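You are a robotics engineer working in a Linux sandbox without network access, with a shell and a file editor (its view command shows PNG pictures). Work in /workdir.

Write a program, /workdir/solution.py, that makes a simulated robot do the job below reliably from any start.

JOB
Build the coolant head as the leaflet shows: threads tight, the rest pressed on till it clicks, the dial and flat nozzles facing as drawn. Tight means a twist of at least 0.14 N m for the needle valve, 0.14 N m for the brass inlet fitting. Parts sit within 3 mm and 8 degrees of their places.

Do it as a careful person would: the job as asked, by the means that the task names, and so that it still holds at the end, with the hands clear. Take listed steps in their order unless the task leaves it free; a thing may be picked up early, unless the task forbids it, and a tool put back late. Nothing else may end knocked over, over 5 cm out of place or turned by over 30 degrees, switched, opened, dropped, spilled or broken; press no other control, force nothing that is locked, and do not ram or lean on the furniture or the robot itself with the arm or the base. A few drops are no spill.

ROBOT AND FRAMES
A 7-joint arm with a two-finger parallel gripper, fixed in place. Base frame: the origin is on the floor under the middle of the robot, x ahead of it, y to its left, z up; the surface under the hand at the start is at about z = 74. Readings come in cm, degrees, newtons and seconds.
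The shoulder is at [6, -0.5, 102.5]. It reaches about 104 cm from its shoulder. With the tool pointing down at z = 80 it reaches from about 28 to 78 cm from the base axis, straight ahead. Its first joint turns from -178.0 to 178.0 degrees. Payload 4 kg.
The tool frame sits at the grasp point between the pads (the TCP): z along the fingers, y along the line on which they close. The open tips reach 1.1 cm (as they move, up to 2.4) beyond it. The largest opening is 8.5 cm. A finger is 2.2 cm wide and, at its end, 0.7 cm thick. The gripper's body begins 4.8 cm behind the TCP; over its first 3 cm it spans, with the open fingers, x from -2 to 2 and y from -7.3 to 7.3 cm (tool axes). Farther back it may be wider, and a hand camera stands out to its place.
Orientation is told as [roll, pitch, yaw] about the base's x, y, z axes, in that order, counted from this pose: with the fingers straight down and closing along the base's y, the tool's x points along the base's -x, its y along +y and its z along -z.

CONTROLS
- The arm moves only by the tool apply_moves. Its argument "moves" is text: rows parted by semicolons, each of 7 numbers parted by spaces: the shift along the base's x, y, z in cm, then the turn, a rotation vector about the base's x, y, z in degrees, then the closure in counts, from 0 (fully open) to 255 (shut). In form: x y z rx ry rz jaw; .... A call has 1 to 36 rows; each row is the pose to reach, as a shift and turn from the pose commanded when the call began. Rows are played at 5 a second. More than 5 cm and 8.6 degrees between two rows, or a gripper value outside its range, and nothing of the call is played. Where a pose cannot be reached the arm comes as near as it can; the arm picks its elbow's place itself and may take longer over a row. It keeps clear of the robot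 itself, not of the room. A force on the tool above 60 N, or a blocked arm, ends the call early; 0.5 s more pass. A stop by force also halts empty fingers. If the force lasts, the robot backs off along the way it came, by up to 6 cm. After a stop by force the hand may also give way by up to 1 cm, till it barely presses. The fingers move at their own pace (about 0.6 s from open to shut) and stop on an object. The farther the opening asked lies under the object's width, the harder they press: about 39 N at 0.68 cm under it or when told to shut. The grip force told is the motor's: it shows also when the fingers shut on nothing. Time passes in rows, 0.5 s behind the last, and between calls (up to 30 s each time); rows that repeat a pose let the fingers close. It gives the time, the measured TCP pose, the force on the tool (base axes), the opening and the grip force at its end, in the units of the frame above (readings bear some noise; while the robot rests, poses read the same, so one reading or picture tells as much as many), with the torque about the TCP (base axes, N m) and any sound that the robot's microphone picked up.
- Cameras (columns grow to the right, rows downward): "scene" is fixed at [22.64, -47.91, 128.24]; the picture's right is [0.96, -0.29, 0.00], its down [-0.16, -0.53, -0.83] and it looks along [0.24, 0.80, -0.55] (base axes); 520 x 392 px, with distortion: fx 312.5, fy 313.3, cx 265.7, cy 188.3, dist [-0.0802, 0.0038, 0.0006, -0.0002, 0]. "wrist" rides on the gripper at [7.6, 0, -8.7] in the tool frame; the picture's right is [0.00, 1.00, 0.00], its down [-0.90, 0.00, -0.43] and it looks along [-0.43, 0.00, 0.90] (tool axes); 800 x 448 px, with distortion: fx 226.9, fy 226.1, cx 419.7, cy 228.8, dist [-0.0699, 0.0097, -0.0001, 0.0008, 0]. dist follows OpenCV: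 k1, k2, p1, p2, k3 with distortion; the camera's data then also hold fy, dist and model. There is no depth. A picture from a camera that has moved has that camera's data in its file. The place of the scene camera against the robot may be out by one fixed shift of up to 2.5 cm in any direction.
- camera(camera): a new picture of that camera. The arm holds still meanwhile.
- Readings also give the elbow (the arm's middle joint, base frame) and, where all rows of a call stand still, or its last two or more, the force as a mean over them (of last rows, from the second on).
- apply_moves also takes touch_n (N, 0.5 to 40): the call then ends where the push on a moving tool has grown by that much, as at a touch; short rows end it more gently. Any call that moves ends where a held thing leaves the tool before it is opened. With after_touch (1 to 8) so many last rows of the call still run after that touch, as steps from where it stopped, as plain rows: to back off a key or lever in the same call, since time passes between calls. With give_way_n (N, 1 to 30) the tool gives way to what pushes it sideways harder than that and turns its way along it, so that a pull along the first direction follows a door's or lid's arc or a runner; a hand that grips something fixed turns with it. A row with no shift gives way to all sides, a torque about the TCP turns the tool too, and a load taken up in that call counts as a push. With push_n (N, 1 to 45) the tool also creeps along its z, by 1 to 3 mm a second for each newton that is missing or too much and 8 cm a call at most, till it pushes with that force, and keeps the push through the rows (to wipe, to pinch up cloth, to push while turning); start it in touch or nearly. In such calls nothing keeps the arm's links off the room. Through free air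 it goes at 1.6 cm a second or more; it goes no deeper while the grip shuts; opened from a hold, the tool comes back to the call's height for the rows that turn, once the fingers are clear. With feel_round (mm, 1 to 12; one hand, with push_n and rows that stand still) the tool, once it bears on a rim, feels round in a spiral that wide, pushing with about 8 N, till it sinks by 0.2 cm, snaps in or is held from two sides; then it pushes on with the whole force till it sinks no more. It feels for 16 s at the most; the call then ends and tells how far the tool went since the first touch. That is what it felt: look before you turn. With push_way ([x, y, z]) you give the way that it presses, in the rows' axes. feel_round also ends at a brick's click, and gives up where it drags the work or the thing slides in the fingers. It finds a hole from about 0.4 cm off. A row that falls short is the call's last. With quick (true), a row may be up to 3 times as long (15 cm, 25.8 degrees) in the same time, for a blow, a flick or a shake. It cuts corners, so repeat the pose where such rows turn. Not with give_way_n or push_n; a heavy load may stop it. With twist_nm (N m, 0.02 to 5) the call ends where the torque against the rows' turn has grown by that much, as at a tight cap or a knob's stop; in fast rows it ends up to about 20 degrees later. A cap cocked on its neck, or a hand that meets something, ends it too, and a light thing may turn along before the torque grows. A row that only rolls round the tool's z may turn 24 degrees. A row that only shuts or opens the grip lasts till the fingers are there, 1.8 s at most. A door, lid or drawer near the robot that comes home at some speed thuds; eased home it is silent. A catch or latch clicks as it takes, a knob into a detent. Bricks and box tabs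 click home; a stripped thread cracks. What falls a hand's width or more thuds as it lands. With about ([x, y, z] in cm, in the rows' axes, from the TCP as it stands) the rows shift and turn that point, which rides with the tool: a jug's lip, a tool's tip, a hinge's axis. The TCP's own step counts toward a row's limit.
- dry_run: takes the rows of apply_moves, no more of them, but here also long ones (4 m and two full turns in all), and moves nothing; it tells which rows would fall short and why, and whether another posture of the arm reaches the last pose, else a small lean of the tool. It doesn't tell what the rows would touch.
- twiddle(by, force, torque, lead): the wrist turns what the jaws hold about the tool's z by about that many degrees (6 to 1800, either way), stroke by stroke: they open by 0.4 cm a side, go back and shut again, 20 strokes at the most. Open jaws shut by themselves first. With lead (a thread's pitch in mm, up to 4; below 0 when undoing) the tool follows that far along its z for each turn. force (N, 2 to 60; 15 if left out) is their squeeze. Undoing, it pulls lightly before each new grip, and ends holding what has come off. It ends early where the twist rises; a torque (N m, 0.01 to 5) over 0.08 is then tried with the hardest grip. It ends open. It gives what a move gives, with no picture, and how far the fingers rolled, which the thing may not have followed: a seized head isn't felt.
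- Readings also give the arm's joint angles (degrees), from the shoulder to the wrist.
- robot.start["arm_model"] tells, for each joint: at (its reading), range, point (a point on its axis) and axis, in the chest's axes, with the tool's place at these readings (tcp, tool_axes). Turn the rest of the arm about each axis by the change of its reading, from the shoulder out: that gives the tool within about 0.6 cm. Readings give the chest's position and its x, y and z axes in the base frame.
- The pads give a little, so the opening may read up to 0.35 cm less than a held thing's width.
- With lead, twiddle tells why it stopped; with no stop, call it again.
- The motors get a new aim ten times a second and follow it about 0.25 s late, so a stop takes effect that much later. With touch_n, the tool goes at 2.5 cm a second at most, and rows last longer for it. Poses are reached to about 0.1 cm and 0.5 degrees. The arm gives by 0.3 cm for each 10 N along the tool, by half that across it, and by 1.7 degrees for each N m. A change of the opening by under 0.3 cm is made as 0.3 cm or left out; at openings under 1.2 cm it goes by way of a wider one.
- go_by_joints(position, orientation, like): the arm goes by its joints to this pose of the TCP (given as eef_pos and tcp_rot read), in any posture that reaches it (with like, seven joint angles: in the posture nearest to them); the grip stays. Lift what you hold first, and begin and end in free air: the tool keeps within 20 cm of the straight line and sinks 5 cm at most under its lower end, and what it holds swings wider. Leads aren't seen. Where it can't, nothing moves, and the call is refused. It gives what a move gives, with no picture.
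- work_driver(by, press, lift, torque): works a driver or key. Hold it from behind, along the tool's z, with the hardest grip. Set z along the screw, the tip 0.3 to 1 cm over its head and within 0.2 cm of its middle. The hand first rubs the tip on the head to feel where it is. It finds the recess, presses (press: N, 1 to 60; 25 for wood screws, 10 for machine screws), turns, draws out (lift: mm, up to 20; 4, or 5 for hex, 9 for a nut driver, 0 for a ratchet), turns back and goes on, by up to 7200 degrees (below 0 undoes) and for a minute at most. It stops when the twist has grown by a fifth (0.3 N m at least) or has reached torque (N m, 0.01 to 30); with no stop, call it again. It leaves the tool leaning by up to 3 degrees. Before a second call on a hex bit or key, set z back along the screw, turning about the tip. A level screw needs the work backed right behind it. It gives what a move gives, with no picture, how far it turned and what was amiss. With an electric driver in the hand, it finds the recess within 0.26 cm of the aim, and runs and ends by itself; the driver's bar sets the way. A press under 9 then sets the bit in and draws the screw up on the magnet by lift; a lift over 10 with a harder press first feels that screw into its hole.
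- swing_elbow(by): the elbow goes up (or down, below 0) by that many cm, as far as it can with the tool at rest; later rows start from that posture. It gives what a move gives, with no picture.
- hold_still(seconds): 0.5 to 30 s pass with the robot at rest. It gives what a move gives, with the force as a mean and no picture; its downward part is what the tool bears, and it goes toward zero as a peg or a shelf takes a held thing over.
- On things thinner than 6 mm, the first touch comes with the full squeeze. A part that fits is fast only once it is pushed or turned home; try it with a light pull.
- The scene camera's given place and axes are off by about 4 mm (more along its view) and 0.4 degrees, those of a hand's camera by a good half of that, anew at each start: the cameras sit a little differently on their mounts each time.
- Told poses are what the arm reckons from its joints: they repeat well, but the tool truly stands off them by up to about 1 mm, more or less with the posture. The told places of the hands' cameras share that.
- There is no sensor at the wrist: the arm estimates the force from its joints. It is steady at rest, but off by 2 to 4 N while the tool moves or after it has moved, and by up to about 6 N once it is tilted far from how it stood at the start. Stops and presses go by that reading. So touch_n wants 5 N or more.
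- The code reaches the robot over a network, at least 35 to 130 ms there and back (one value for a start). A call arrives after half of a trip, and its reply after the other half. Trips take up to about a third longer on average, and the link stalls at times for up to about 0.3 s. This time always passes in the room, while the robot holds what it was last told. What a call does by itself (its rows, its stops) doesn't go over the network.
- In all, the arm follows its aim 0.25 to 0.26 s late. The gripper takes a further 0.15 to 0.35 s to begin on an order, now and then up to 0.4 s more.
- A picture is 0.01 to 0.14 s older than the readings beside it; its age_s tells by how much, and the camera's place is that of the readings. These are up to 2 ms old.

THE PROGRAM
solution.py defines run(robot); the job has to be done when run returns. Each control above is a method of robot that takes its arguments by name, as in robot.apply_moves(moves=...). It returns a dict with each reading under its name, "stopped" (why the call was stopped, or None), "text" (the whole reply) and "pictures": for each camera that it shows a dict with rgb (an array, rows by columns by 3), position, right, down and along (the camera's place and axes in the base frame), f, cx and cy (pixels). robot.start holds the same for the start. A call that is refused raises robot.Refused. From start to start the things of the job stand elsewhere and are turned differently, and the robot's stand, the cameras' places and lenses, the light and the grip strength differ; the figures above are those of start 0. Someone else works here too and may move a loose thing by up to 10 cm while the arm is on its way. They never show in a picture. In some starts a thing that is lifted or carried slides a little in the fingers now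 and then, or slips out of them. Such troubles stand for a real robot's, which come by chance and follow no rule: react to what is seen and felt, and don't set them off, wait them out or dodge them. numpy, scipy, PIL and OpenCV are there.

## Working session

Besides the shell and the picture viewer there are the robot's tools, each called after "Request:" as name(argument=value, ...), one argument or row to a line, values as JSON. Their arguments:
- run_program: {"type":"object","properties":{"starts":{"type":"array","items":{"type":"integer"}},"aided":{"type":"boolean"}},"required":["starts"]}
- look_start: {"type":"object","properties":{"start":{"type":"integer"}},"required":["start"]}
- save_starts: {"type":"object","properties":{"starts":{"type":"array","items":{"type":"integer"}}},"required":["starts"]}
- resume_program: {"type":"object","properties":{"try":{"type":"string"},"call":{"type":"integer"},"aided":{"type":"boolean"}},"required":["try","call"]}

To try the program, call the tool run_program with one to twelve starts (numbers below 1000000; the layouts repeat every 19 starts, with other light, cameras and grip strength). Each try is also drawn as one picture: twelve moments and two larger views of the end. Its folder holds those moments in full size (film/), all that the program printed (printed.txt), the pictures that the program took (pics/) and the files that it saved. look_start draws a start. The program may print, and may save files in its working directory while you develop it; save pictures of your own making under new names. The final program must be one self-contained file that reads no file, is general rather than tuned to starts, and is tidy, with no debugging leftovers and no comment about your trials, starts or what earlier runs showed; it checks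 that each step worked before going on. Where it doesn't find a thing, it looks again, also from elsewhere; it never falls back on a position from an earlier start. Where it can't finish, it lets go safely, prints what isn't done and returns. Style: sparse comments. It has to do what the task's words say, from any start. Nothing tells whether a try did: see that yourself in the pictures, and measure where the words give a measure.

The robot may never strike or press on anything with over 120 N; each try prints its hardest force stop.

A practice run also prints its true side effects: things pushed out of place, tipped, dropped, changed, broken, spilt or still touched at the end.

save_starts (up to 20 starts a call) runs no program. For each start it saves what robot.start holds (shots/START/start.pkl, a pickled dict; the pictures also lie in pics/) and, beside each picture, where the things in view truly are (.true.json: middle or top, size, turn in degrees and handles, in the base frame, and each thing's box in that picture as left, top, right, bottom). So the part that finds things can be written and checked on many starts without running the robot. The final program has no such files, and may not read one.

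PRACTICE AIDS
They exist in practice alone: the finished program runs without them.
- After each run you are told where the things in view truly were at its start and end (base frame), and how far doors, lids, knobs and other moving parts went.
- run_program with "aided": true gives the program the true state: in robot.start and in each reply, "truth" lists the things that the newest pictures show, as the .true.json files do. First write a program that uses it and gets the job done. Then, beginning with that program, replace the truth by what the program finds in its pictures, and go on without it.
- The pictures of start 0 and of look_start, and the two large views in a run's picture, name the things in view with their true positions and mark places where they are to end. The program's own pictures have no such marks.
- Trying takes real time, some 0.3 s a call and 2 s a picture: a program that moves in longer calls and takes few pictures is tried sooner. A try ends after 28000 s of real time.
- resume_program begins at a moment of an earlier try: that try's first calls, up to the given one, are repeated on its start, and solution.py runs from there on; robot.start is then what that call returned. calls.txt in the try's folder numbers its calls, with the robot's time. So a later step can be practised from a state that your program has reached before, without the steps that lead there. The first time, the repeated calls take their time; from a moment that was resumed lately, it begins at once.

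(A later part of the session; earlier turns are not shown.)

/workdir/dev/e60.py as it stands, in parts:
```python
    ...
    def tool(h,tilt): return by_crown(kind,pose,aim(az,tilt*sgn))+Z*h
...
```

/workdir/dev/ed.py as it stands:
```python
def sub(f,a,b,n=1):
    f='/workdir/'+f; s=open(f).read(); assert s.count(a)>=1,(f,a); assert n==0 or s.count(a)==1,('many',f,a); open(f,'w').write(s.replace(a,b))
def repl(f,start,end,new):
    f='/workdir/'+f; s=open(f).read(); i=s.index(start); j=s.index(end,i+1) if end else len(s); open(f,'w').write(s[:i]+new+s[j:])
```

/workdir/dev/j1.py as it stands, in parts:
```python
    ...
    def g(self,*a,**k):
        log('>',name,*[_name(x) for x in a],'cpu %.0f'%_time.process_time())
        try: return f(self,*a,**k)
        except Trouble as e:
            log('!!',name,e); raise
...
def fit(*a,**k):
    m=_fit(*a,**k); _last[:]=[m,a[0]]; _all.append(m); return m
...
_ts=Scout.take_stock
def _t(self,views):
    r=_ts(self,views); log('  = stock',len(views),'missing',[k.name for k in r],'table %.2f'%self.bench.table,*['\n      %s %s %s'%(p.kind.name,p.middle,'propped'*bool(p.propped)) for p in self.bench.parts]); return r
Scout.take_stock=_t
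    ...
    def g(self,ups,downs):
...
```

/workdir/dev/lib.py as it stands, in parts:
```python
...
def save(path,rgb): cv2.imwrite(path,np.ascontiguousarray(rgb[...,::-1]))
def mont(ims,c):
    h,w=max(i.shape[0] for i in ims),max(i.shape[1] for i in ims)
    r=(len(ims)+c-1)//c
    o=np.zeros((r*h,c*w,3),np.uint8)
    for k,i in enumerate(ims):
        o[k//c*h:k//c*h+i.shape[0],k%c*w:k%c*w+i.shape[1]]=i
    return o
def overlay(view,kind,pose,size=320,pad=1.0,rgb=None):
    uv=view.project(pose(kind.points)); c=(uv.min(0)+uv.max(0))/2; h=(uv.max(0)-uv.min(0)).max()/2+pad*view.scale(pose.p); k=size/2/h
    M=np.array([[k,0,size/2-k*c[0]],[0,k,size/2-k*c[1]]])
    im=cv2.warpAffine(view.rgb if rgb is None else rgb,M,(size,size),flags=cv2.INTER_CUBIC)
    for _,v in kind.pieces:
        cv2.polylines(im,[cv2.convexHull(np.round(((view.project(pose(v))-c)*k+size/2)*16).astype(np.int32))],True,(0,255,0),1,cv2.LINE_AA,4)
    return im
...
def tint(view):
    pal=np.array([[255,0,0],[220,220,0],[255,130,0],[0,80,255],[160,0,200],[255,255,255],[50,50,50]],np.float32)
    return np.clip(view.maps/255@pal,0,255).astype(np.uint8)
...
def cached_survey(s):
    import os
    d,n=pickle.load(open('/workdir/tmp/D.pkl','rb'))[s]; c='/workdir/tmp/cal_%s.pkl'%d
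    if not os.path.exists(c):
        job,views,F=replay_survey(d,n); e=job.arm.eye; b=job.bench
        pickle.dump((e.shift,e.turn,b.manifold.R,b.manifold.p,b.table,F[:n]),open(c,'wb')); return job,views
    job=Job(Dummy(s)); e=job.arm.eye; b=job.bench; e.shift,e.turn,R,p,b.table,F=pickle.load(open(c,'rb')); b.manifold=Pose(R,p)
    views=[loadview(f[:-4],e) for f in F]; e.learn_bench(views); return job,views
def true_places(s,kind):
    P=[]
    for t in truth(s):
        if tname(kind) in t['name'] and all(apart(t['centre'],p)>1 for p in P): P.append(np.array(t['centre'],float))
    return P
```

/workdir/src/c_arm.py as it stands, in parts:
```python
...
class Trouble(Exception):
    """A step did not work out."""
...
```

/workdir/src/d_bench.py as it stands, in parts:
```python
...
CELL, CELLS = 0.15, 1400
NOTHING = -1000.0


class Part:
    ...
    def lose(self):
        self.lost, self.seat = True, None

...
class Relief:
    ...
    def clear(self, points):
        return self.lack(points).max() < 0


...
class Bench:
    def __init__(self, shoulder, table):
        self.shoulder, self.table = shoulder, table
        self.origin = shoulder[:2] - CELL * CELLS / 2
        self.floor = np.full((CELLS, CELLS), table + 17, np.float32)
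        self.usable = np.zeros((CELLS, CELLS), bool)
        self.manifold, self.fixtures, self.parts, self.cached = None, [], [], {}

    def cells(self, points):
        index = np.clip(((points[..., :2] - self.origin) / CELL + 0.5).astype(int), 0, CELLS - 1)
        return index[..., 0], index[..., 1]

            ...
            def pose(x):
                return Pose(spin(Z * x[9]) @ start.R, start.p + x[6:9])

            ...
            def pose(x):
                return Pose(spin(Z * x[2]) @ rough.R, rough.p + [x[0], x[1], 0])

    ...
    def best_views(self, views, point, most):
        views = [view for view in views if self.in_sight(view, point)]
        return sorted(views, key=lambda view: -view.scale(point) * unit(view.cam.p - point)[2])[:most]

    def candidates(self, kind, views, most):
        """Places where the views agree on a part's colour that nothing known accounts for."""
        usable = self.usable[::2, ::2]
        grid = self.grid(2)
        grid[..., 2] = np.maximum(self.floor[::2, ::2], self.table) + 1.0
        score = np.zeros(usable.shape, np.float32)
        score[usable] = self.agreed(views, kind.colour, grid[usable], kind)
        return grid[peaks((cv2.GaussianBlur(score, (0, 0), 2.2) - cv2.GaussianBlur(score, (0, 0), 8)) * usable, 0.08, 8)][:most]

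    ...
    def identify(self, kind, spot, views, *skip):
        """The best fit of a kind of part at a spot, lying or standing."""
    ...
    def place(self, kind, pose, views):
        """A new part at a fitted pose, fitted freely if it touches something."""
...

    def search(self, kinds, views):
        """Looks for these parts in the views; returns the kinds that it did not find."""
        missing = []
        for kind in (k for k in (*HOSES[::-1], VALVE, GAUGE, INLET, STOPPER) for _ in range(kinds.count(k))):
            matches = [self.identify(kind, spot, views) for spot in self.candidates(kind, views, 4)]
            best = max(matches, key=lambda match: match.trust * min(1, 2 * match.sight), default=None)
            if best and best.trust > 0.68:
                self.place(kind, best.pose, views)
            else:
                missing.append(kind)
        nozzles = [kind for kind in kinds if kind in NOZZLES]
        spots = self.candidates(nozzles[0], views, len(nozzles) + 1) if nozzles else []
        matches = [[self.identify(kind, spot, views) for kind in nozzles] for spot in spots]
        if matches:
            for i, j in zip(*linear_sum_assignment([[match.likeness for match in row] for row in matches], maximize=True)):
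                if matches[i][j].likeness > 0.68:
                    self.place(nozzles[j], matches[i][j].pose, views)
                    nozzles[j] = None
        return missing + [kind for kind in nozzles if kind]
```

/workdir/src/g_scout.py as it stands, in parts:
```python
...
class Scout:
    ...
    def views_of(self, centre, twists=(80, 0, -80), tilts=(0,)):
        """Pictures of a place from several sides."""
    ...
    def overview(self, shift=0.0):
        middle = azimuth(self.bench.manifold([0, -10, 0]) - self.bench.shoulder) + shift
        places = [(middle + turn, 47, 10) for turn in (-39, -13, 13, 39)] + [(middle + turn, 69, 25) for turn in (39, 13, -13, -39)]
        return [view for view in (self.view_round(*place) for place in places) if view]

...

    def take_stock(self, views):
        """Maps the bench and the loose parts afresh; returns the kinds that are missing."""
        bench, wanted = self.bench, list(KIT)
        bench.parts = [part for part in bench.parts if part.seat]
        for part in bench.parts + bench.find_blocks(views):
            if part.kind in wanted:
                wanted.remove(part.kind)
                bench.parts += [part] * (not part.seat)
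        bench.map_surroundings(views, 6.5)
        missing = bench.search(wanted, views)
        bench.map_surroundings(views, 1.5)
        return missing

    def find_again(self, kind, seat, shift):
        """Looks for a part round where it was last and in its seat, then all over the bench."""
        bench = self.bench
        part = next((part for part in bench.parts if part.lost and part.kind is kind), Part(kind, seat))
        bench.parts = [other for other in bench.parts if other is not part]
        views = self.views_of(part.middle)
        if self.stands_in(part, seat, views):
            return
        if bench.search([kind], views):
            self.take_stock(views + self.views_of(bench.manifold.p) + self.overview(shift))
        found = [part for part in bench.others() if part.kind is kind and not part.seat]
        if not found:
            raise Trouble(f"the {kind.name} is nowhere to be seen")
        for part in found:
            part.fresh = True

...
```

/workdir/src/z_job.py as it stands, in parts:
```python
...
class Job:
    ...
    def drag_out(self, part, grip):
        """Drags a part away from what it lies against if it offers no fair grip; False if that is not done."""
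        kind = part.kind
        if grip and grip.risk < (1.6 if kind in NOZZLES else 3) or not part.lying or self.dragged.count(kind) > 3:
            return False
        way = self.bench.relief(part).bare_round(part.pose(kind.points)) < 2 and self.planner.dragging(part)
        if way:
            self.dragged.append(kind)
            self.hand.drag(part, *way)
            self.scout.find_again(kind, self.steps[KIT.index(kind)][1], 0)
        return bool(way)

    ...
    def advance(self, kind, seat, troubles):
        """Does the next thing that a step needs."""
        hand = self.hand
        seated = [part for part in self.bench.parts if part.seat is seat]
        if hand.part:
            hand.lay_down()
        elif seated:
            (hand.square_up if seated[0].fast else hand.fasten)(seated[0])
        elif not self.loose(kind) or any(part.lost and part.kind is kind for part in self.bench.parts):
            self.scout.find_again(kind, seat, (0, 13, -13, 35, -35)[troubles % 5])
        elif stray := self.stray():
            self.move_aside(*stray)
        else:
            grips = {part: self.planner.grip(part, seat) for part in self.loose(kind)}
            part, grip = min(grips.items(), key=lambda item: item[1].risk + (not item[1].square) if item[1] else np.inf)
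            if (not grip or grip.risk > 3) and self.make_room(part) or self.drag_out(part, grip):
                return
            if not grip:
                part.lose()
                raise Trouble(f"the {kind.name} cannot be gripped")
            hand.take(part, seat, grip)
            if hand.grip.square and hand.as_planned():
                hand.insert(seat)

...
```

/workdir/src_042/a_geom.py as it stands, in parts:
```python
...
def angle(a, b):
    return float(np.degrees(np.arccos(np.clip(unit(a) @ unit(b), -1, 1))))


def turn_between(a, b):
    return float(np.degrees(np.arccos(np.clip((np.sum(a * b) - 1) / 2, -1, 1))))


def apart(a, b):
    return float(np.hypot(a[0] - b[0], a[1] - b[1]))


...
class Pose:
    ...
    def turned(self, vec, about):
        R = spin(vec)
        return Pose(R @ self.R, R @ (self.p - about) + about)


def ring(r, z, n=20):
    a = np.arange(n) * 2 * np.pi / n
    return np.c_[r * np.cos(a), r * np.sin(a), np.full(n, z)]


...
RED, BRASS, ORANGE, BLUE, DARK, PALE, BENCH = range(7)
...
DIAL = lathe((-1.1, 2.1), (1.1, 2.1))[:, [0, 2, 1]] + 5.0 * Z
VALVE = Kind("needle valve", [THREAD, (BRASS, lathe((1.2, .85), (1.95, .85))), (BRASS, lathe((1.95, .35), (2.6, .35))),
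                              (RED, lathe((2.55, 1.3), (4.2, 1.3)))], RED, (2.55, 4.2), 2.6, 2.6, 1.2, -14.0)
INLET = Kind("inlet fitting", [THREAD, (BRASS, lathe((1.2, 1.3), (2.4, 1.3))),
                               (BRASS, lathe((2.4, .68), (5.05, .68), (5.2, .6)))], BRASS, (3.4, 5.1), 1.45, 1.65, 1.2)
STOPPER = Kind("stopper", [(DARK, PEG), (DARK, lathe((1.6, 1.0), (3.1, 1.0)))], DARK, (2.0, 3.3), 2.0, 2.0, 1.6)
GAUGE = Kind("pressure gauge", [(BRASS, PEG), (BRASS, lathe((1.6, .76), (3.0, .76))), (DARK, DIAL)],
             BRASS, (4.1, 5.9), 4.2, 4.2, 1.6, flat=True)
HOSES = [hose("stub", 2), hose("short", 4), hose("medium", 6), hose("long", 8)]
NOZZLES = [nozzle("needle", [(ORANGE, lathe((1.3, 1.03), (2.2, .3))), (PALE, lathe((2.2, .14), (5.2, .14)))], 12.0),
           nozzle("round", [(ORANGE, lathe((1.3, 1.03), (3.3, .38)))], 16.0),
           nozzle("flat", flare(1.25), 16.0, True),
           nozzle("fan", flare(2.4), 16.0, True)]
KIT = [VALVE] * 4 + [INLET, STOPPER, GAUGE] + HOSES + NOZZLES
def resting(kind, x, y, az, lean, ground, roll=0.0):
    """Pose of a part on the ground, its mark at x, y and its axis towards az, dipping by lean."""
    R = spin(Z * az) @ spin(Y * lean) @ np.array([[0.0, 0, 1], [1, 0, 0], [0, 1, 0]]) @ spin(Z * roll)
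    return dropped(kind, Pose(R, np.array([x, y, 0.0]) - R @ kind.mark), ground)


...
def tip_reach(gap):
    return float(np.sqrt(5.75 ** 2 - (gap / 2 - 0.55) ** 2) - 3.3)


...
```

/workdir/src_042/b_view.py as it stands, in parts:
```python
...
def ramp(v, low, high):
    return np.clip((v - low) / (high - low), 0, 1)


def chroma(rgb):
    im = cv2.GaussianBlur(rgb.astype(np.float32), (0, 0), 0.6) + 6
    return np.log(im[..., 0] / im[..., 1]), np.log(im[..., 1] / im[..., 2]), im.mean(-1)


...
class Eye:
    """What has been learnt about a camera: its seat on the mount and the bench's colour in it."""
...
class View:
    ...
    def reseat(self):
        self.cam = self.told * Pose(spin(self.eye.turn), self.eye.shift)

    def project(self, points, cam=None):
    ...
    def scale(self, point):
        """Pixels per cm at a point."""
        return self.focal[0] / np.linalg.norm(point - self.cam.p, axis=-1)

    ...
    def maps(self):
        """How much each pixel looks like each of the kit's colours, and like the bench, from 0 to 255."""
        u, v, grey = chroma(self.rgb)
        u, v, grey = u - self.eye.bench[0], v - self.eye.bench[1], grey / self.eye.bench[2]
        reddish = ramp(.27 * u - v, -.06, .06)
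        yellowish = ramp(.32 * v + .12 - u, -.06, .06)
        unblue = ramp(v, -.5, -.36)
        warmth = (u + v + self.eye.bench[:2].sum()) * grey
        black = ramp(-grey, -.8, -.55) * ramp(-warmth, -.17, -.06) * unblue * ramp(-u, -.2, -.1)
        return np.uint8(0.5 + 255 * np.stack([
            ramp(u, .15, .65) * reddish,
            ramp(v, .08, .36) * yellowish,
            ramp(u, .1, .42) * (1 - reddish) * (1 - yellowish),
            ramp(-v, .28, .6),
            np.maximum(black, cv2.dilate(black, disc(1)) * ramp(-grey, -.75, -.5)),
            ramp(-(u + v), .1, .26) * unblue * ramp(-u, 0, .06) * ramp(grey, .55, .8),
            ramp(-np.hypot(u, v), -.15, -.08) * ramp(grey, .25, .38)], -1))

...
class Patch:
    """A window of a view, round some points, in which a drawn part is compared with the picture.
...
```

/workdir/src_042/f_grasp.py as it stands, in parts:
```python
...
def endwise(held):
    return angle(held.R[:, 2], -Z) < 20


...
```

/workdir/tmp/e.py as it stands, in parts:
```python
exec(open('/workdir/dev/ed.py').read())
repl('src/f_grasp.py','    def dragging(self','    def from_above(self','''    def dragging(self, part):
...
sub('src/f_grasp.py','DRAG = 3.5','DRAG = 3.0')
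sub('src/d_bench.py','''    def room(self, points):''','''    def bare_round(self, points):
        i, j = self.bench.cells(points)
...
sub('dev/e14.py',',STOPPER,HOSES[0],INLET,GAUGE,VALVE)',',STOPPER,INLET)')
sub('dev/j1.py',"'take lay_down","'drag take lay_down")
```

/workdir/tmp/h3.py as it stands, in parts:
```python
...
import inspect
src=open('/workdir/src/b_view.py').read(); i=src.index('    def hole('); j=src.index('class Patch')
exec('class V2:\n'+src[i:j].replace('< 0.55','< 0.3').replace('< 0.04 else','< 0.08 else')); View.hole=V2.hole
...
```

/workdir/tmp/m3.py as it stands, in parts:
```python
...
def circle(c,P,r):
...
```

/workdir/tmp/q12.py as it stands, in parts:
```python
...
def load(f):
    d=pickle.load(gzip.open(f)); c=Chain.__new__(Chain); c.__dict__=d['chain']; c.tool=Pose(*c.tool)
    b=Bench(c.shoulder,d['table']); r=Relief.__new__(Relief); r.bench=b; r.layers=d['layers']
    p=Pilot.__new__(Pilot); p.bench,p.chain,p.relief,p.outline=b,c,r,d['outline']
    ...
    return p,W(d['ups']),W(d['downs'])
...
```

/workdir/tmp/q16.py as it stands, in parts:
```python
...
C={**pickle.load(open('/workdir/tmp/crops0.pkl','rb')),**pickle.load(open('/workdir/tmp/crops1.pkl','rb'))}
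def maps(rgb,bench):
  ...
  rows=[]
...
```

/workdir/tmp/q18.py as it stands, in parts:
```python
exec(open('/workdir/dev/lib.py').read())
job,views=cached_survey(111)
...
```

View /workdir/tmp/a.png

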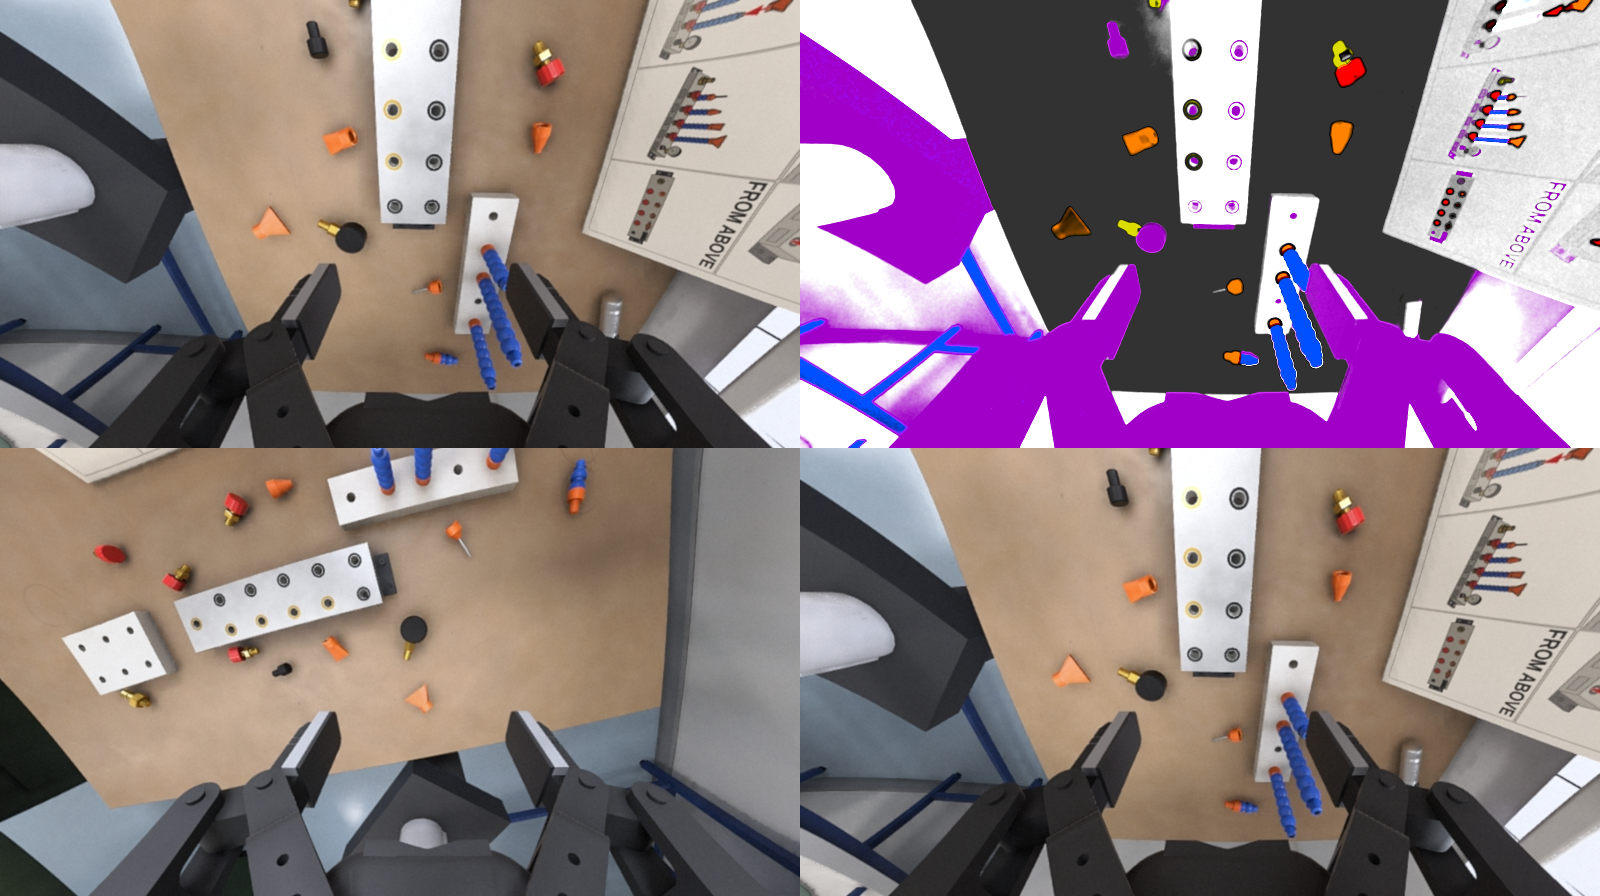

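```bash
cd /workdir; cp -r src src_046; cat > tmp/q19.py <<'E'
exec(open('/workdir/dev/lib.py').read())
D=pickle.load(open('/workdir/tmp/D.pkl','rb')); out={}
_id=Bench.identify; L=[]
def idf(self,kind,spot,views,*skip):
    m=_id(self,kind,spot,views,*skip)
    if m.pose: L.append((kind.name,m.pose(kind.middle),m.likeness,m.sight,m.trust))
    return m
Bench.identify=idf
for s in sorted(D)[int(sys.argv[1])::2]:
    try: job,views=cached_survey(s)
    except Exception as e: print(s,repr(e)); continue
    L.clear(); t=time.time(); miss=job.scout.take_stock(views); b=job.bench
    out[s]=dict(L=list(L),miss=[k.name for k in miss],parts=[(p.kind.name,p.middle,p.pose.R) for p in b.parts],man=b.manifold.p,sh=b.shoulder)
    pickle.dump(out,open('/workdir/tmp/stock_%s%s.pkl'%(sys.argv[2],sys.argv[1]),'wb'))
E
export OMP_NUM_THREADS=1 OPENBLAS_NUM_THREADS=1
(timeout 570 python3 tmp/q19.py 0 old & timeout 570 python3 tmp/q19.py 1 old; wait); python3 -c "
import pickle
print([len(pickle.load(open('/workdir/tmp/stock_old%d.pkl'%k,'rb'))) for k in (0,1)])"
```

```text
[31, 30]
```

```bash
cd /workdir; cat > tmp/q20.py <<'E'
exec(open('/workdir/dev/lib.py').read())
def load(tag): return {**pickle.load(open(f'/workdir/tmp/stock_{tag}0.pkl','rb')),**pickle.load(open(f'/workdir/tmp/stock_{tag}1.pkl','rb'))}
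S=load(sys.argv[1]); K={k.name:k for k in KIT}
T={};F={};dist=[]
for s,o in S.items():
    if o['miss']: print(s,'miss',o['miss'])
    for n,p,R in o['parts']:
        P=true_places(s,K[n])
        if P and min(apart(p,q) for q in P)>2: print(s,'far from truth',n,p)
        dist.append((apart(p,o['sh']),apart(p,o['man'])))
    for n,p,l,si,tr in o['L']:
        d=min([apart(p,q) for m,q,_ in o['parts'] if m==n]+[99])
        (T if d<1.5 else F).setdefault(n,[]).append((tr*min(1,2*si),tr,si,s,apart(p,o['sh']),apart(p,o['man'])))
print('shoulder, manifold',np.percentile(dist,[50,90,99,100],axis=0).T)
for n in K:
    if n in T:
        print(n,'true',*['%.2f(%d)'%(r[0],r[3]) for r in sorted(T[n])[:5]],'med %.3f'%np.median([r[0] for r in T[n]]),'| false',*['%.2f(%d %.0f/%.0f)'%(r[0],r[3],r[4],r[5]) for r in sorted(F.get(n,[]))[::-1][:4]])
E
python3 tmp/q20.py old
```

```text
shoulder, manifold [[61.67 74.29 88.63 96.66]
 [26.44 43.1  50.07 51.76]]
needle valve true 0.57(74) 0.57(55) 0.57(93) 0.91(83) 0.91(83) med 0.959 | false 0.59(42 70/40) 0.59(42 70/40) 0.59(42 70/40) 0.52(69 79/39)
inlet fitting true 0.63(96) 0.64(39) 0.65(58) 0.71(90) 0.85(90) med 0.950 | false 0.72(70 71/37) 0.71(89 72/37) 0.69(51 72/37) 0.25(90 58/15)
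stopper true 0.79(73) 0.85(90) 0.86(69) 0.86(65) 0.86(80) med 0.954 | false 0.81(40 57/14) 0.78(60 107/58) 0.77(59 59/21) 0.77(64 102/58)
pressure gauge true 0.90(90) 0.91(51) 0.92(65) 0.92(62) 0.93(73) med 0.961 | false 0.84(92 65/36) 0.84(73 65/36) 0.83(40 69/34) 0.82(59 69/34)
stub hose true 0.93(53) 0.94(38) 0.94(72) 0.95(89) 0.95(60) med 0.969 | false 0.75(92 108/63) 0.74(73 108/63) 0.73(48 114/65) 0.67(42 107/66)
needle nozzle true 0.93(49) 0.94(85) 0.95(84) 0.95(80) 0.96(71) med 0.975 | false 0.92(95 39/23) 0.92(19 39/23) 0.91(38 39/23) 0.91(87 82/43)
round nozzle true 0.96(40) 0.97(49) 0.98(60) 0.98(71) 0.98(68) med 0.990 | false 0.98(39 62/24) 0.97(96 62/24) 0.97(58 63/24) 0.97(43 59/23)
flat nozzle true 0.96(89) 0.97(51) 0.97(58) 0.98(67) 0.98(53) med 0.990 | false 0.96(92 32/28) 0.95(54 32/28) 0.93(77 63/24) 0.93(43 59/23)
fan nozzle true 0.95(46) 0.96(49) 0.97(61) 0.98(44) 0.98(89) med 0.986 | false 0.91(43 33/26) 0.91(81 33/26) 0.91(71 56/34) 0.91(86 77/33)
```

```bash
cd /workdir; cat > tmp/q21.py <<'E'
exec(open('/workdir/tmp/q20.py').read().split("T={}")[0])
ims=[]
for s,name,true in ((40,'stopper',0),(59,'stopper',0),(60,'stopper',0),(73,'stopper',1),(90,'stopper',1),(92,'pressure gauge',0),(40,'pressure gauge',0),(70,'inlet fitting',0)):
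    o=S[s]; c=[(tr*min(1,2*si),p) for n,p,l,si,tr in o['L'] if n==name and (min(apart(p,q) for m,q,_ in o['parts'] if m==n)<1.5)==true]
    sc,p=max(c,key=lambda c:c[0]); job,views=cached_survey(s); b=job.bench; b.floor[:]=NOTHING
    for v in b.best_views(views,p,2):
        pose=resting(STOPPER,p[0],p[1],0,90,b.table); uv=v.project(p); k=200/(14*v.scale(p)); M=np.array([[k,0,100-k*uv[0]],[0,k,100-k*uv[1]]])
        for im in (v.rgb,tint(v)):
            im=cv2.warpAffine(im,M,(200,200),flags=cv2.INTER_CUBIC); cv2.putText(im,'%d %s %.2f'%(s,name[:7],sc),(2,12),0,.45,(0,255,0)); cv2.circle(im,(100,100),2,(0,255,0),-1); ims.append(im)
save('/workdir/tmp/a.png',mont(ims,8))
E
python3 tmp/q21.py old
```

```text
(no output)
```

View /workdir/tmp/a.png

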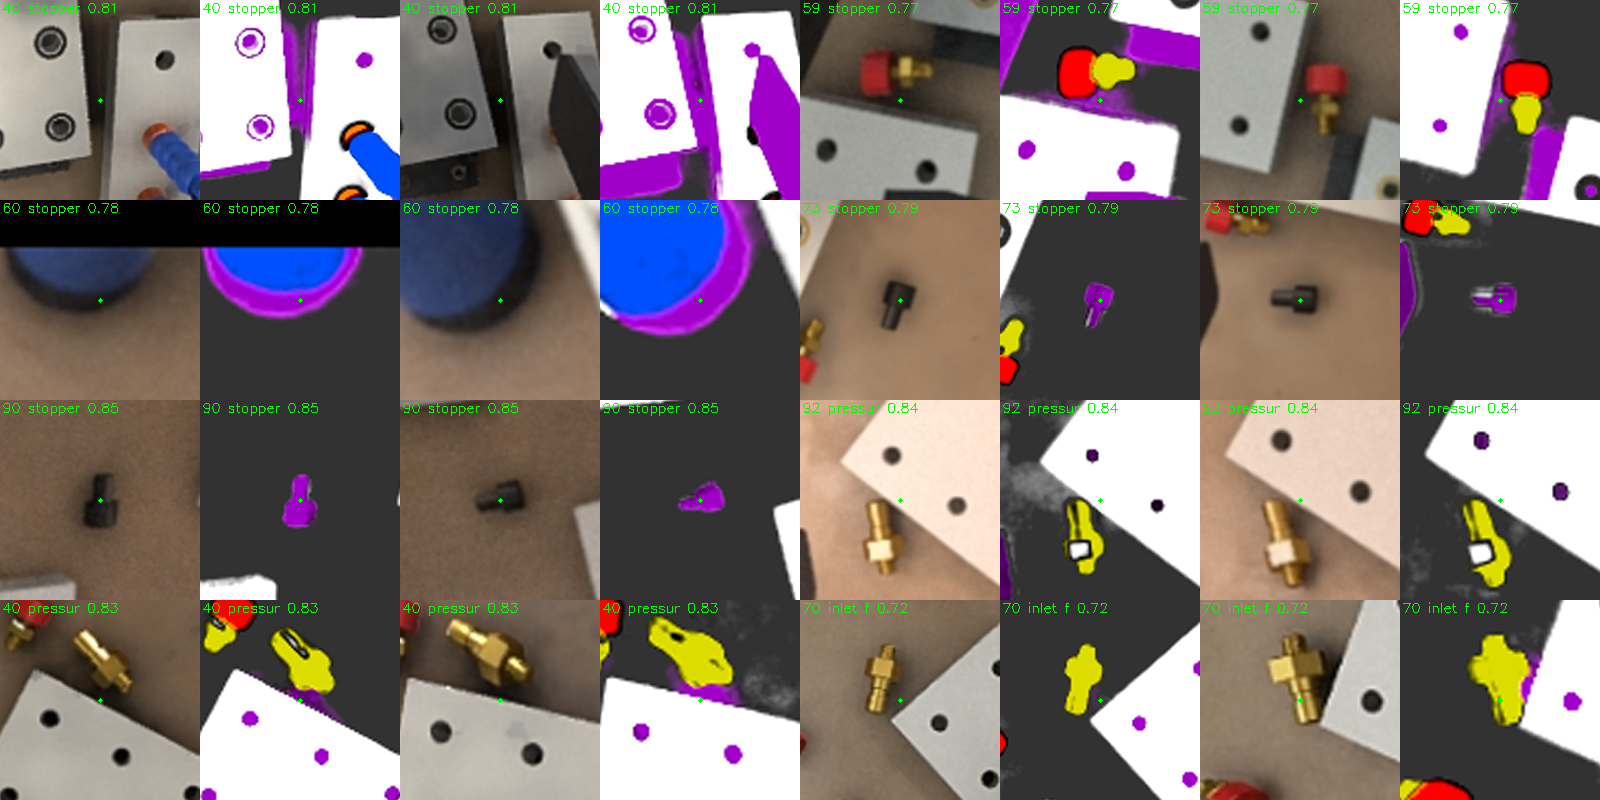

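```bash
cd /workdir; cat > tmp/q22.py <<'E'
exec(open('/workdir/tmp/q16.py').read().split("if __name__")[0])
R=[]
for s in sorted(C):
    b=C[s]['bench']; rgb=C[s]['stopper']; u,v,g=[a[12:36,12:36].ravel() for a in chroma(rgb)]
    idx=np.argsort(g)[:55]; U,V,G=chroma(rgb); far=np.ones((48,48),bool); far[10:38,10:38]=0
    R.append((s,b[0]+b[1],np.median((u+v)[idx]),np.median(g[idx])/b[2],np.median(G[far])/b[2],np.median((U+V)[far]),np.mean(maps(rgb,b).maps[12:36,12:36,DARK].ravel()[idx])/255))
R=np.array(R); print(np.corrcoef(R[:,1],R[:,2])[0,1],np.polyfit(R[:,1],R[:,2],1),np.std(R[:,2]),np.std(R[:,2]-R[:,1]))
print(R[np.argsort(R[:,-1])][:10]); print(R[np.argsort(R[:,1])][:8]); print(np.percentile(R,[5,50,95],axis=0))
E
python3 tmp/q22.py
```

```text
0.8810823805109864 [ 1.55 -0.43] 0.09777384970088644 0.055425247253201096
[[110.     0.49   0.25   0.43   1.18   0.44   0.68]
 [ 79.     0.53   0.46   0.24   1.02   0.56   0.81]
 [ 73.     0.5    0.31   0.32   1.16   0.47   0.83]
 [ 72.     0.43   0.25   0.39   1.14   0.37   0.85]
 [ 65.     0.49   0.44   0.22   0.9    0.51   0.86]
 [ 80.     0.43   0.21   0.39   1.16   0.39   0.91]
 [ 69.     0.47   0.32   0.31   1.26   0.39   0.91]
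 [ 92.     0.51   0.36   0.25   1.     0.47   0.92]
 [ 81.     0.41   0.32   0.3    1.14   0.38   0.92]
 [ 44.     0.42   0.27   0.36   1.18   0.4    0.92]]
[[48.    0.25 -0.11  0.27  1.36  0.21  1.  ]
 [38.    0.28  0.04  0.26  0.86  0.29  1.  ]
 [61.    0.3   0.06  0.27  1.05  0.24  1.  ]
 [87.    0.31  0.04  0.21  1.17  0.26  1.  ]
 [94.    0.32  0.08  0.2   0.88  0.34  1.  ]
 [68.    0.32  0.09  0.22  1.17  0.25  1.  ]
 [77.    0.32  0.03  0.34  1.22  0.3   1.  ]
 [39.    0.32  0.04  0.25  0.93  0.29  1.  ]]
[[ 40.7    0.31   0.04   0.18   0.85   0.25   0.86]
 [ 74.     0.39   0.17   0.25   1.01   0.37   1.  ]
 [107.3    0.49   0.32   0.37   1.27   0.48   1.  ]]
```

```bash
cd /workdir; cat > tmp/p1.py <<'E'
exec(open('/workdir/dev/ed.py').read())
sub('src/b_view.py','''        reddish = ramp(.27 * u - v, -.06, .06)
''','''        glare = 1 + ramp(u, .06, .16) * ramp(self.rgb[..., 1] / np.float32(self.eye.bench[2]), .8, 1.1)  # a sheen pales colours
        u, v = u * glare, v * glare
        reddish = ramp(.27 * u - v, -.06, .06)
''')
sub('src/b_view.py','warmth = (u + v + self.eye.bench[:2].sum()) * grey','warmth = (u + v + .38) * grey')
sub('src/d_bench.py','''        self.manifold, self.fixtures, self.parts, self.cached = None, [], [], {}
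''','''        self.manifold, self.fixtures, self.parts, self.dead_ends, self.cached = None, [], [], [], {}
''')
sub('src/d_bench.py','''        usable = self.usable[::2, ::2]
        grid = self.grid(2)
''','''        grid = self.grid(2)
        usable = self.usable[::2, ::2] & (np.linalg.norm(grid[..., :2] - self.shoulder[:2], axis=-1) < REACH)
''')
sub('src/d_bench.py','NOTHING = -1000.0\n','NOTHING = -1000.0\nREACH = 100.0\n')
repl('src/d_bench.py','    def search(self, kinds, views):',None,'''    def credit(self, kind, match):
        """How far a match is believed: less if it reaches into a fixture, or lies where the part was sought in vain."""
        if not match.pose:
            return 0.0
        points = match.pose(kind.surface)
        buried = np.mean(points[:, 2] < self.floor[self.cells(points)] - 0.5)
        vain = sum(other is kind and apart(place, match.pose(kind.middle)) < 2 for other, place in self.dead_ends)
        return match.trust * min(1, 2 * match.sight) - min(0.15, buried) - 0.1 * vain

    def search(self, kinds, views, least=0.68):
        """Looks for these parts in the views; returns the kinds that it did not find."""
        missing = []
        for kind in (k for k in (*HOSES[::-1], VALVE, GAUGE, INLET, STOPPER) for _ in range(kinds.count(k))):
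            matches = [self.identify(kind, spot, views) for spot in self.candidates(kind, views, 4)]
            best = max(matches, key=lambda match: self.credit(kind, match), default=None)
            if best and best.trust > least:
                self.place(kind, best.pose, views)
            else:
                missing.append(kind)
        nozzles = [kind for kind in kinds if kind in NOZZLES]
        spots = self.candidates(nozzles[0], views, len(nozzles) + 1) if nozzles else []
        matches = [[self.identify(kind, spot, views) for kind in nozzles] for spot in spots]
        if matches:
            for i, j in zip(*linear_sum_assignment([[match.likeness for match in row] for row in matches], maximize=True)):
                if matches[i][j].likeness > least:
                    self.place(nozzles[j], matches[i][j].pose, views)
                    nozzles[j] = None
        return missing + [kind for kind in nozzles if kind]
''')
E
python3 tmp/p1.py; grep -n "\.lose()" src/*.py
```

```text
src/g_scout.py:126:            part.lose()
src/h_hand.py:40:            part.lose()
src/h_hand.py:106:        part.lose()
src/h_hand.py:223:            part.lose()
src/z_job.py:97:                part.lose()
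```

```bash
cd /workdir; cat > tmp/p2.py <<'E'
exec(open('/workdir/dev/ed.py').read())
repl('src/d_bench.py','    def credit(self, kind, match):',None,'''    def write_off(self, part):
        self.dead_ends.append((part.kind, part.middle))
        part.lose()

    def judge(self, kind, spot, views):
        """The match at a spot, trusted less if it reaches into a fixture or lies where the part was written off."""
        match = self.identify(kind, spot, views)
        if match.pose:
            points, middle = match.pose(kind.surface), match.pose(kind.middle)
            buried = np.mean(points[:, 2] < self.floor[self.cells(points)] - 0.5)
            vain = sum(other is kind and apart(place, middle) < 1.5 for other, place in self.dead_ends)
            match.trust -= min(buried, 0.12) + 0.1 * min(vain, 3)
        return match

    def search(self, kinds, views, least=LIKELY):
        """Looks for these parts in the views; returns the kinds that it did not find."""
        missing = []
        for kind in (k for k in (*HOSES[::-1], VALVE, GAUGE, INLET, STOPPER) for _ in range(kinds.count(k))):
            matches = [self.judge(kind, spot, views) for spot in self.candidates(kind, views, 4)]
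            best = max(matches, key=lambda match: match.trust * min(1, 2 * match.sight), default=None)
            if best and best.trust > least:
                self.place(kind, best.pose, views)
            else:
                missing.append(kind)
        nozzles = [kind for kind in kinds if kind in NOZZLES]
        spots = self.candidates(nozzles[0], views, len(nozzles) + 1) if nozzles else []
        matches = [[self.judge(kind, spot, views) for kind in nozzles] for spot in spots]
        if matches:
            for i, j in zip(*linear_sum_assignment([[match.trust for match in row] for row in matches], maximize=True)):
                if matches[i][j].trust > least:
                    self.place(nozzles[j], matches[i][j].pose, views)
                    nozzles[j] = None
        return missing + [kind for kind in nozzles if kind]
''')
sub('src/d_bench.py','REACH = 100.0\n','REACH = 100.0\nLIKELY = 0.68\n')
sub('src/g_scout.py','def take_stock(self, views):','def take_stock(self, views, least=LIKELY):')
sub('src/g_scout.py','bench.search(wanted, views)','bench.search(wanted, views, least)')
sub('src/g_scout.py','''    def find_again(self, kind, seat, shift):
        """Looks for a part round where it was last and in its seat, then all over the bench."""
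''','''    def find_again(self, kind, seat, troubles=0):
        """Looks for a part round where it was and in its seat, then all over: each time from elsewhere and less choosily."""
''')
sub('src/g_scout.py','''            self.take_stock(views + self.views_of(bench.manifold.p) + self.overview(shift))
''','''            views += self.views_of(bench.manifold.p) + self.overview((0, 13, -13, 35, -35)[troubles % 5])
            self.take_stock(views, LIKELY - 0.06 * min(troubles, 4))
''')
sub('src/g_scout.py','''            part.lose()
            raise Trouble(f"the {kind.name} is not where it was")''','''            self.bench.write_off(part)
            raise Trouble(f"the {kind.name} is not where it was")''')
sub('src/z_job.py','''                part.lose()
                raise Trouble(f"the {kind.name} cannot be gripped")''','''                self.bench.write_off(part)
                raise Trouble(f"the {kind.name} cannot be gripped")''')
sub('src/z_job.py','self.scout.find_again(kind, seat, (0, 13, -13, 35, -35)[troubles % 5])','self.scout.find_again(kind, seat, troubles)')
sub('src/z_job.py','self.steps[KIT.index(kind)][1], 0)','self.steps[KIT.index(kind)][1])')
sub('dev/j1.py','''def _t(self,views):
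    r=_ts(self,views);''','''def _t(self,views,*a):
    r=_ts(self,views,*a);''')
s=open('/workdir/tmp/q19.py').read().replace('Bench.identify','Bench.judge').replace("sorted(D)[int","sorted(D)[::-1][int"); open('/workdir/tmp/q19.py','w').write(s)
E
python3 tmp/p2.py; export OMP_NUM_THREADS=1 OPENBLAS_NUM_THREADS=1
(python3 tmp/q19.py 0 new & python3 tmp/q19.py 1 new; wait); python3 tmp/q20.py new
```

```text
Still running in the background as job /tmp/bash_jobs.1000/e9a3e5e07157 (pid 18229).
```

```bash
cat /tmp/bash_jobs.1000/e9a3e5e07157/stdout /tmp/bash_jobs.1000/e9a3e5e07157/stderr; cd /workdir; cat > tmp/q23.py <<'E'
exec(open('/workdir/tmp/q20.py').read().split("S=load")[0])
A,B=load('old'),load('new'); R={}
for s in A:
    if s not in B: continue
    for n,p,Ra in A[s]['parts']:
        c=[(apart(p,q),turn_between(Ra,Rb),angle(Ra[:,2],Rb[:,2])) for m,q,Rb in B[s]['parts'] if m==n]
        d=min(c) if c else (99,0,0); R.setdefault(n,[]).append((d[0],d[2],s))
for n,r in R.items(): print(n,'med %.3f'%np.median([x[0] for x in r]),'worst',*['%.2f/%.0f(%d)'%x for x in sorted(r)[-2:]],'ang',*['%.2f/%.0f(%d)'%x for x in sorted(r,key=lambda x:x[1])[-2:]])
for s in (110,111): print(s,[(n,p[:2].round(),round(float(tr),2)) for n,p,l,si,tr in B[s]['L'] if n in('stopper','fan nozzle')])
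E
python3 tmp/q23.py
```

```text
shoulder, manifold [[61.63 74.38 90.89 96.67]
 [26.51 43.1  50.42 51.76]]
needle valve true 0.57(74) 0.57(55) 0.58(93) 0.59(99) 0.59(99) med 0.961 | false 0.60(42 69/40) 0.60(42 69/40) 0.60(42 69/40) 0.58(107 79/39)
inlet fitting true 0.62(96) 0.64(39) 0.65(58) 0.71(90) 0.79(111) med 0.951 | false 0.72(70 71/37) 0.71(89 72/37) 0.69(51 72/37) 0.23(90 58/15)
stopper true 0.88(99) 0.89(80) 0.89(110) 0.90(89) 0.90(69) med 0.955 | false 0.77(76 91/63) 0.76(39 91/63) 0.76(58 91/63) 0.75(107 91/64)
pressure gauge true 0.91(90) 0.93(100) 0.93(51) 0.93(62) 0.94(81) med 0.963 | false 0.78(89 71/34) 0.78(96 74/34) 0.78(39 74/34) 0.78(51 71/34)
stub hose true 0.93(53) 0.94(110) 0.94(100) 0.95(38) 0.95(72) med 0.969 | false 0.54(104 100/67) 0.43(66 102/70)
needle nozzle true 0.93(49) 0.94(85) 0.95(84) 0.96(68) 0.96(80) med 0.976 | false 0.91(95 39/23) 0.91(19 39/23) 0.91(76 39/23) 0.91(38 39/23)
round nozzle true 0.97(40) 0.97(49) 0.98(60) 0.98(111) 0.98(68) med 0.990 | false 0.98(58 63/24) 0.98(39 62/24) 0.97(96 62/24) 0.97(102 64/15)
flat nozzle true 0.96(108) 0.96(89) 0.97(51) 0.98(67) 0.98(110) med 0.990 | false 0.95(92 32/28) 0.94(54 32/28) 0.93(43 59/23) 0.93(77 63/24)
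fan nozzle true 0.96(49) 0.97(46) 0.97(111) 0.97(81) 0.98(89) med 0.986 | false 0.91(43 33/26) 0.91(81 33/26) 0.91(109 56/34) 0.91(71 56/34)
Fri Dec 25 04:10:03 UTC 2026
medium hose med 0.000 worst 0.00/0(96) 0.00/0(97) ang 0.00/0(94) 0.00/0(96)
long hose med 0.000 worst 0.00/0(96) 0.00/0(97) ang 0.00/0(94) 0.00/0(96)
short hose med 0.000 worst 0.00/0(96) 0.00/0(97) ang 0.00/0(94) 0.00/0(96)
stub hose med 0.007 worst 0.03/0(48) 0.03/0(90) ang 0.02/0(40) 0.03/1(74)
needle valve med 0.004 worst 0.03/0(89) 0.03/1(43) ang 0.03/1(94) 0.02/1(44)
pressure gauge med 0.008 worst 0.04/1(51) 0.05/0(92) ang 0.04/1(51) 0.03/1(62)
inlet fitting med 0.001 worst 0.01/0(52) 0.01/0(90) ang 0.01/0(54) 0.01/0(90)
stopper med 0.008 worst 0.44/90(65) 0.51/90(73) ang 0.44/90(65) 0.51/90(73)
round nozzle med 0.006 worst 0.03/0(19) 0.04/0(62) ang 0.02/1(87) 0.02/1(40)
flat nozzle med 0.010 worst 0.04/0(19) 0.07/1(58) ang 0.01/0(63) 0.07/1(58)
needle nozzle med 0.007 worst 0.03/0(50) 0.05/0(88) ang 0.02/1(58) 0.02/1(70)
fan nozzle med 0.012 worst 0.05/0(61) 0.06/0(46) ang 0.04/1(62) 0.03/1(92)
110 [('stopper', array([34., 37.]), 0.89), ('stopper', array([51., 79.]), 0.7), ('stopper', array([59., 79.]), 0.63), ('stopper', array([65., 79.]), 0.69), ('fan nozzle', array([59., 20.]), 0.74), ('fan nozzle', array([ 71., -19.]), 0.8), ('fan nozzle', array([ 44., -11.]), 0.99), ('fan nozzle', array([ 44., -22.]), 0.9), ('fan nozzle', array([51., 28.]), -0.12)]
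111 [('stopper', array([ 46., -19.]), 0.95), ('stopper', array([90., 21.]), 0.61), ('stopper', array([90., 20.]), 0.63), ('stopper', array([95., 15.]), 0.73), ('fan nozzle', array([ 40., -27.]), 0.87), ('fan nozzle', array([ 58., -43.]), 0.78), ('fan nozzle', array([ 33., -52.]), 0.72), ('fan nozzle', array([ 23., -27.]), 0.97), ('fan nozzle', array([ 62., -38.]), 0.07)]
```

```bash
cd /workdir; cat > tmp/q24.py <<'E'
exec(open('/workdir/dev/lib.py').read())
ns={}; exec(''.join(open(f).read() for f in sorted(glob.glob('/workdir/src_046/[ab]_*.py'))),ns)
oldmaps=ns['View'].maps.func
R={}
for f in sorted(glob.glob('/workdir/runs/04[56]_start*/**/hand*.pkl',recursive=True)):
    d=pickle.load(open(f,'rb')); kind=KIT[d['kind']]
    if kind in HOSES[1:] or (kind is VALVE and hash(f)%3): continue
    res=[]
    for old in (1,0):
        v=View.__new__(View); v.rgb=cv2.imdecode(d['png'],1); v.eye=Eye(); v.eye.shift,v.eye.turn,v.eye.bench=d['eye']; v.told=Pose(*d['told']); v.focal,v.centre,v.dist=d['focal'],d['centre'],d['dist']; v.size=np.array(v.rgb.shape[1::-1]); v.tool=tool=Pose(*d['tool']); v.gap=d['gap']; v.reseat()
        if old: v.maps=oldmaps(v)
        held=Pose(*d['held']); pose=tool*held; hid=np.unpackbits(d['hidden']).reshape(448,800)>0
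        patch=Patch(v,kind,np.vstack([pose(kind.points)+e for e in ring(.6,0.,4)]),hid,[pose(DIAL)],True,0.0)
        axis,across=held.R[:,2],np.cross(held.R[:,2],Y); pads=held.p+axis*((Z*(tip_reach(v.gap)-1.1)-held.p)@axis)
        sits=lambda x: tool*(held.turned(across*x[0]+Y*x[4],pads)+Y*x[1]+axis*x[2]+across*x[3])
        slack=[3 if kind is GAUGE else .001 if kind in NOZZLES else 1,.02,*((.05,.1) if endwise(held) else (.1,.0001))]
        m=fit([patch],sits,np.zeros(5),[1,.04,.04,.04,2],[*slack,.001]); res.append(m)
    R.setdefault(kind.name,[]).append([res[0].likeness,res[1].likeness,*((res[1].pose.p-res[0].pose.p)@tool.R@np.c_[Y,axis,across])])
np.set_printoptions(precision=3)
for n,r in R.items():
    r=np.array(r); print(n,len(r),'mean',r.mean(0),'min like',r[:,:2].min(0),'max shift',np.abs(r[:,2:]).max(0))
B={**pickle.load(open('/workdir/tmp/stock_new0.pkl','rb')),**pickle.load(open('/workdir/tmp/stock_new1.pkl','rb'))}
print(sorted((round(max(float(tr) for n,p,l,si,tr in o['L'] if n=='inlet fitting'),2),s) for s,o in B.items())[:6])
E
python3 tmp/q24.py
```

```text
needle valve 22 mean [ 0.918  0.923 -0.001  0.004 -0.   ] min like [0.832 0.879] max shift [0.01  0.023 0.   ]
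inlet fitting 16 mean [ 0.922  0.922 -0.    -0.001 -0.   ] min like [0.881 0.881] max shift [0.007 0.009 0.   ]
stopper 15 mean [ 0.949  0.95   0.    -0.    -0.   ] min like [0.914 0.913] max shift [0.008 0.016 0.   ]
pressure gauge 15 mean [ 0.976  0.976 -0.001  0.     0.   ] min like [0.946 0.945] max shift [0.007 0.004 0.   ]
stub hose 15 mean [ 0.961  0.961 -0.    -0.001  0.   ] min like [0.947 0.948] max shift [0.011 0.006 0.   ]
needle nozzle 16 mean [0.82  0.825 0.004 0.002 0.   ] min like [0.7   0.701] max shift [0.027 0.034 0.   ]
round nozzle 15 mean [ 0.878  0.88   0.004 -0.     0.   ] min like [0.809 0.814] max shift [0.021 0.01  0.   ]
flat nozzle 15 mean [ 0.944  0.944  0.     0.002 -0.   ] min like [0.878 0.88 ] max shift [0.013 0.026 0.   ]
fan nozzle 14 mean [ 0.795  0.795  0.     0.001 -0.   ] min like [0.713 0.713] max shift [0.007 0.017 0.   ]
[(0.79, 111), (0.85, 46), (0.85, 90), (0.88, 44), (0.88, 92), (0.88, 101)]
```

```bash
cd /workdir; cat > tmp/q25.py <<'E'
exec(open('/workdir/dev/lib.py').read())
ns={}; exec(''.join(open(f).read() for f in sorted(glob.glob('/workdir/src/[ab]_*.py'))).replace('ramp(u, .06, .16)','ramp(np.maximum(u, v), .06, .16)'),ns)
alt=ns['View'].maps.func; ims=[]
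for s in (111,46,90,44,92,101,48,61):
    job,views=cached_survey(s); b=job.bench; job.scout.take_stock(views); out=[]
    for k in (0,1):
        if k:
            for v in views: v.maps=alt(v)
        for p in b.parts:
            if p.kind in (INLET,GAUGE):
                spot=np.r_[p.pose(p.kind.mark)[:2],b.table+1]; m=b.identify(p.kind,spot,views,p); out.append('%s %.2f'%(p.kind.name[:5],m.likeness))
                if p.kind is INLET and s in (111,46,90,44):
                    for v in b.best_views(views,spot,2):
                        ims+=[overlay(v,INLET,m.pose,200,2)]*(not k)+[overlay(v,INLET,m.pose,200,2,tint(v))]
    print(s,out)
save('/workdir/tmp/a.png',mont(ims,6))
E
python3 tmp/q25.py
```

```text
111 ['press 0.96', 'inlet 0.79', 'press 0.96', 'inlet 0.84']
46 ['press 0.95', 'inlet 0.90', 'press 0.95', 'inlet 0.92']
90 ['press 0.91', 'inlet 0.85', 'press 0.91', 'inlet 0.87']
44 ['press 0.96', 'inlet 0.88', 'press 0.96', 'inlet 0.91']
92 ['press 0.96', 'inlet 0.86', 'press 0.97', 'inlet 0.89']
101 ['press 0.97', 'inlet 0.88', 'press 0.97', 'inlet 0.90']
48 ['press 0.98', 'inlet 0.97', 'press 0.98', 'inlet 0.98']
61 ['press 0.97', 'inlet 0.98', 'press 0.97', 'inlet 0.98']
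```

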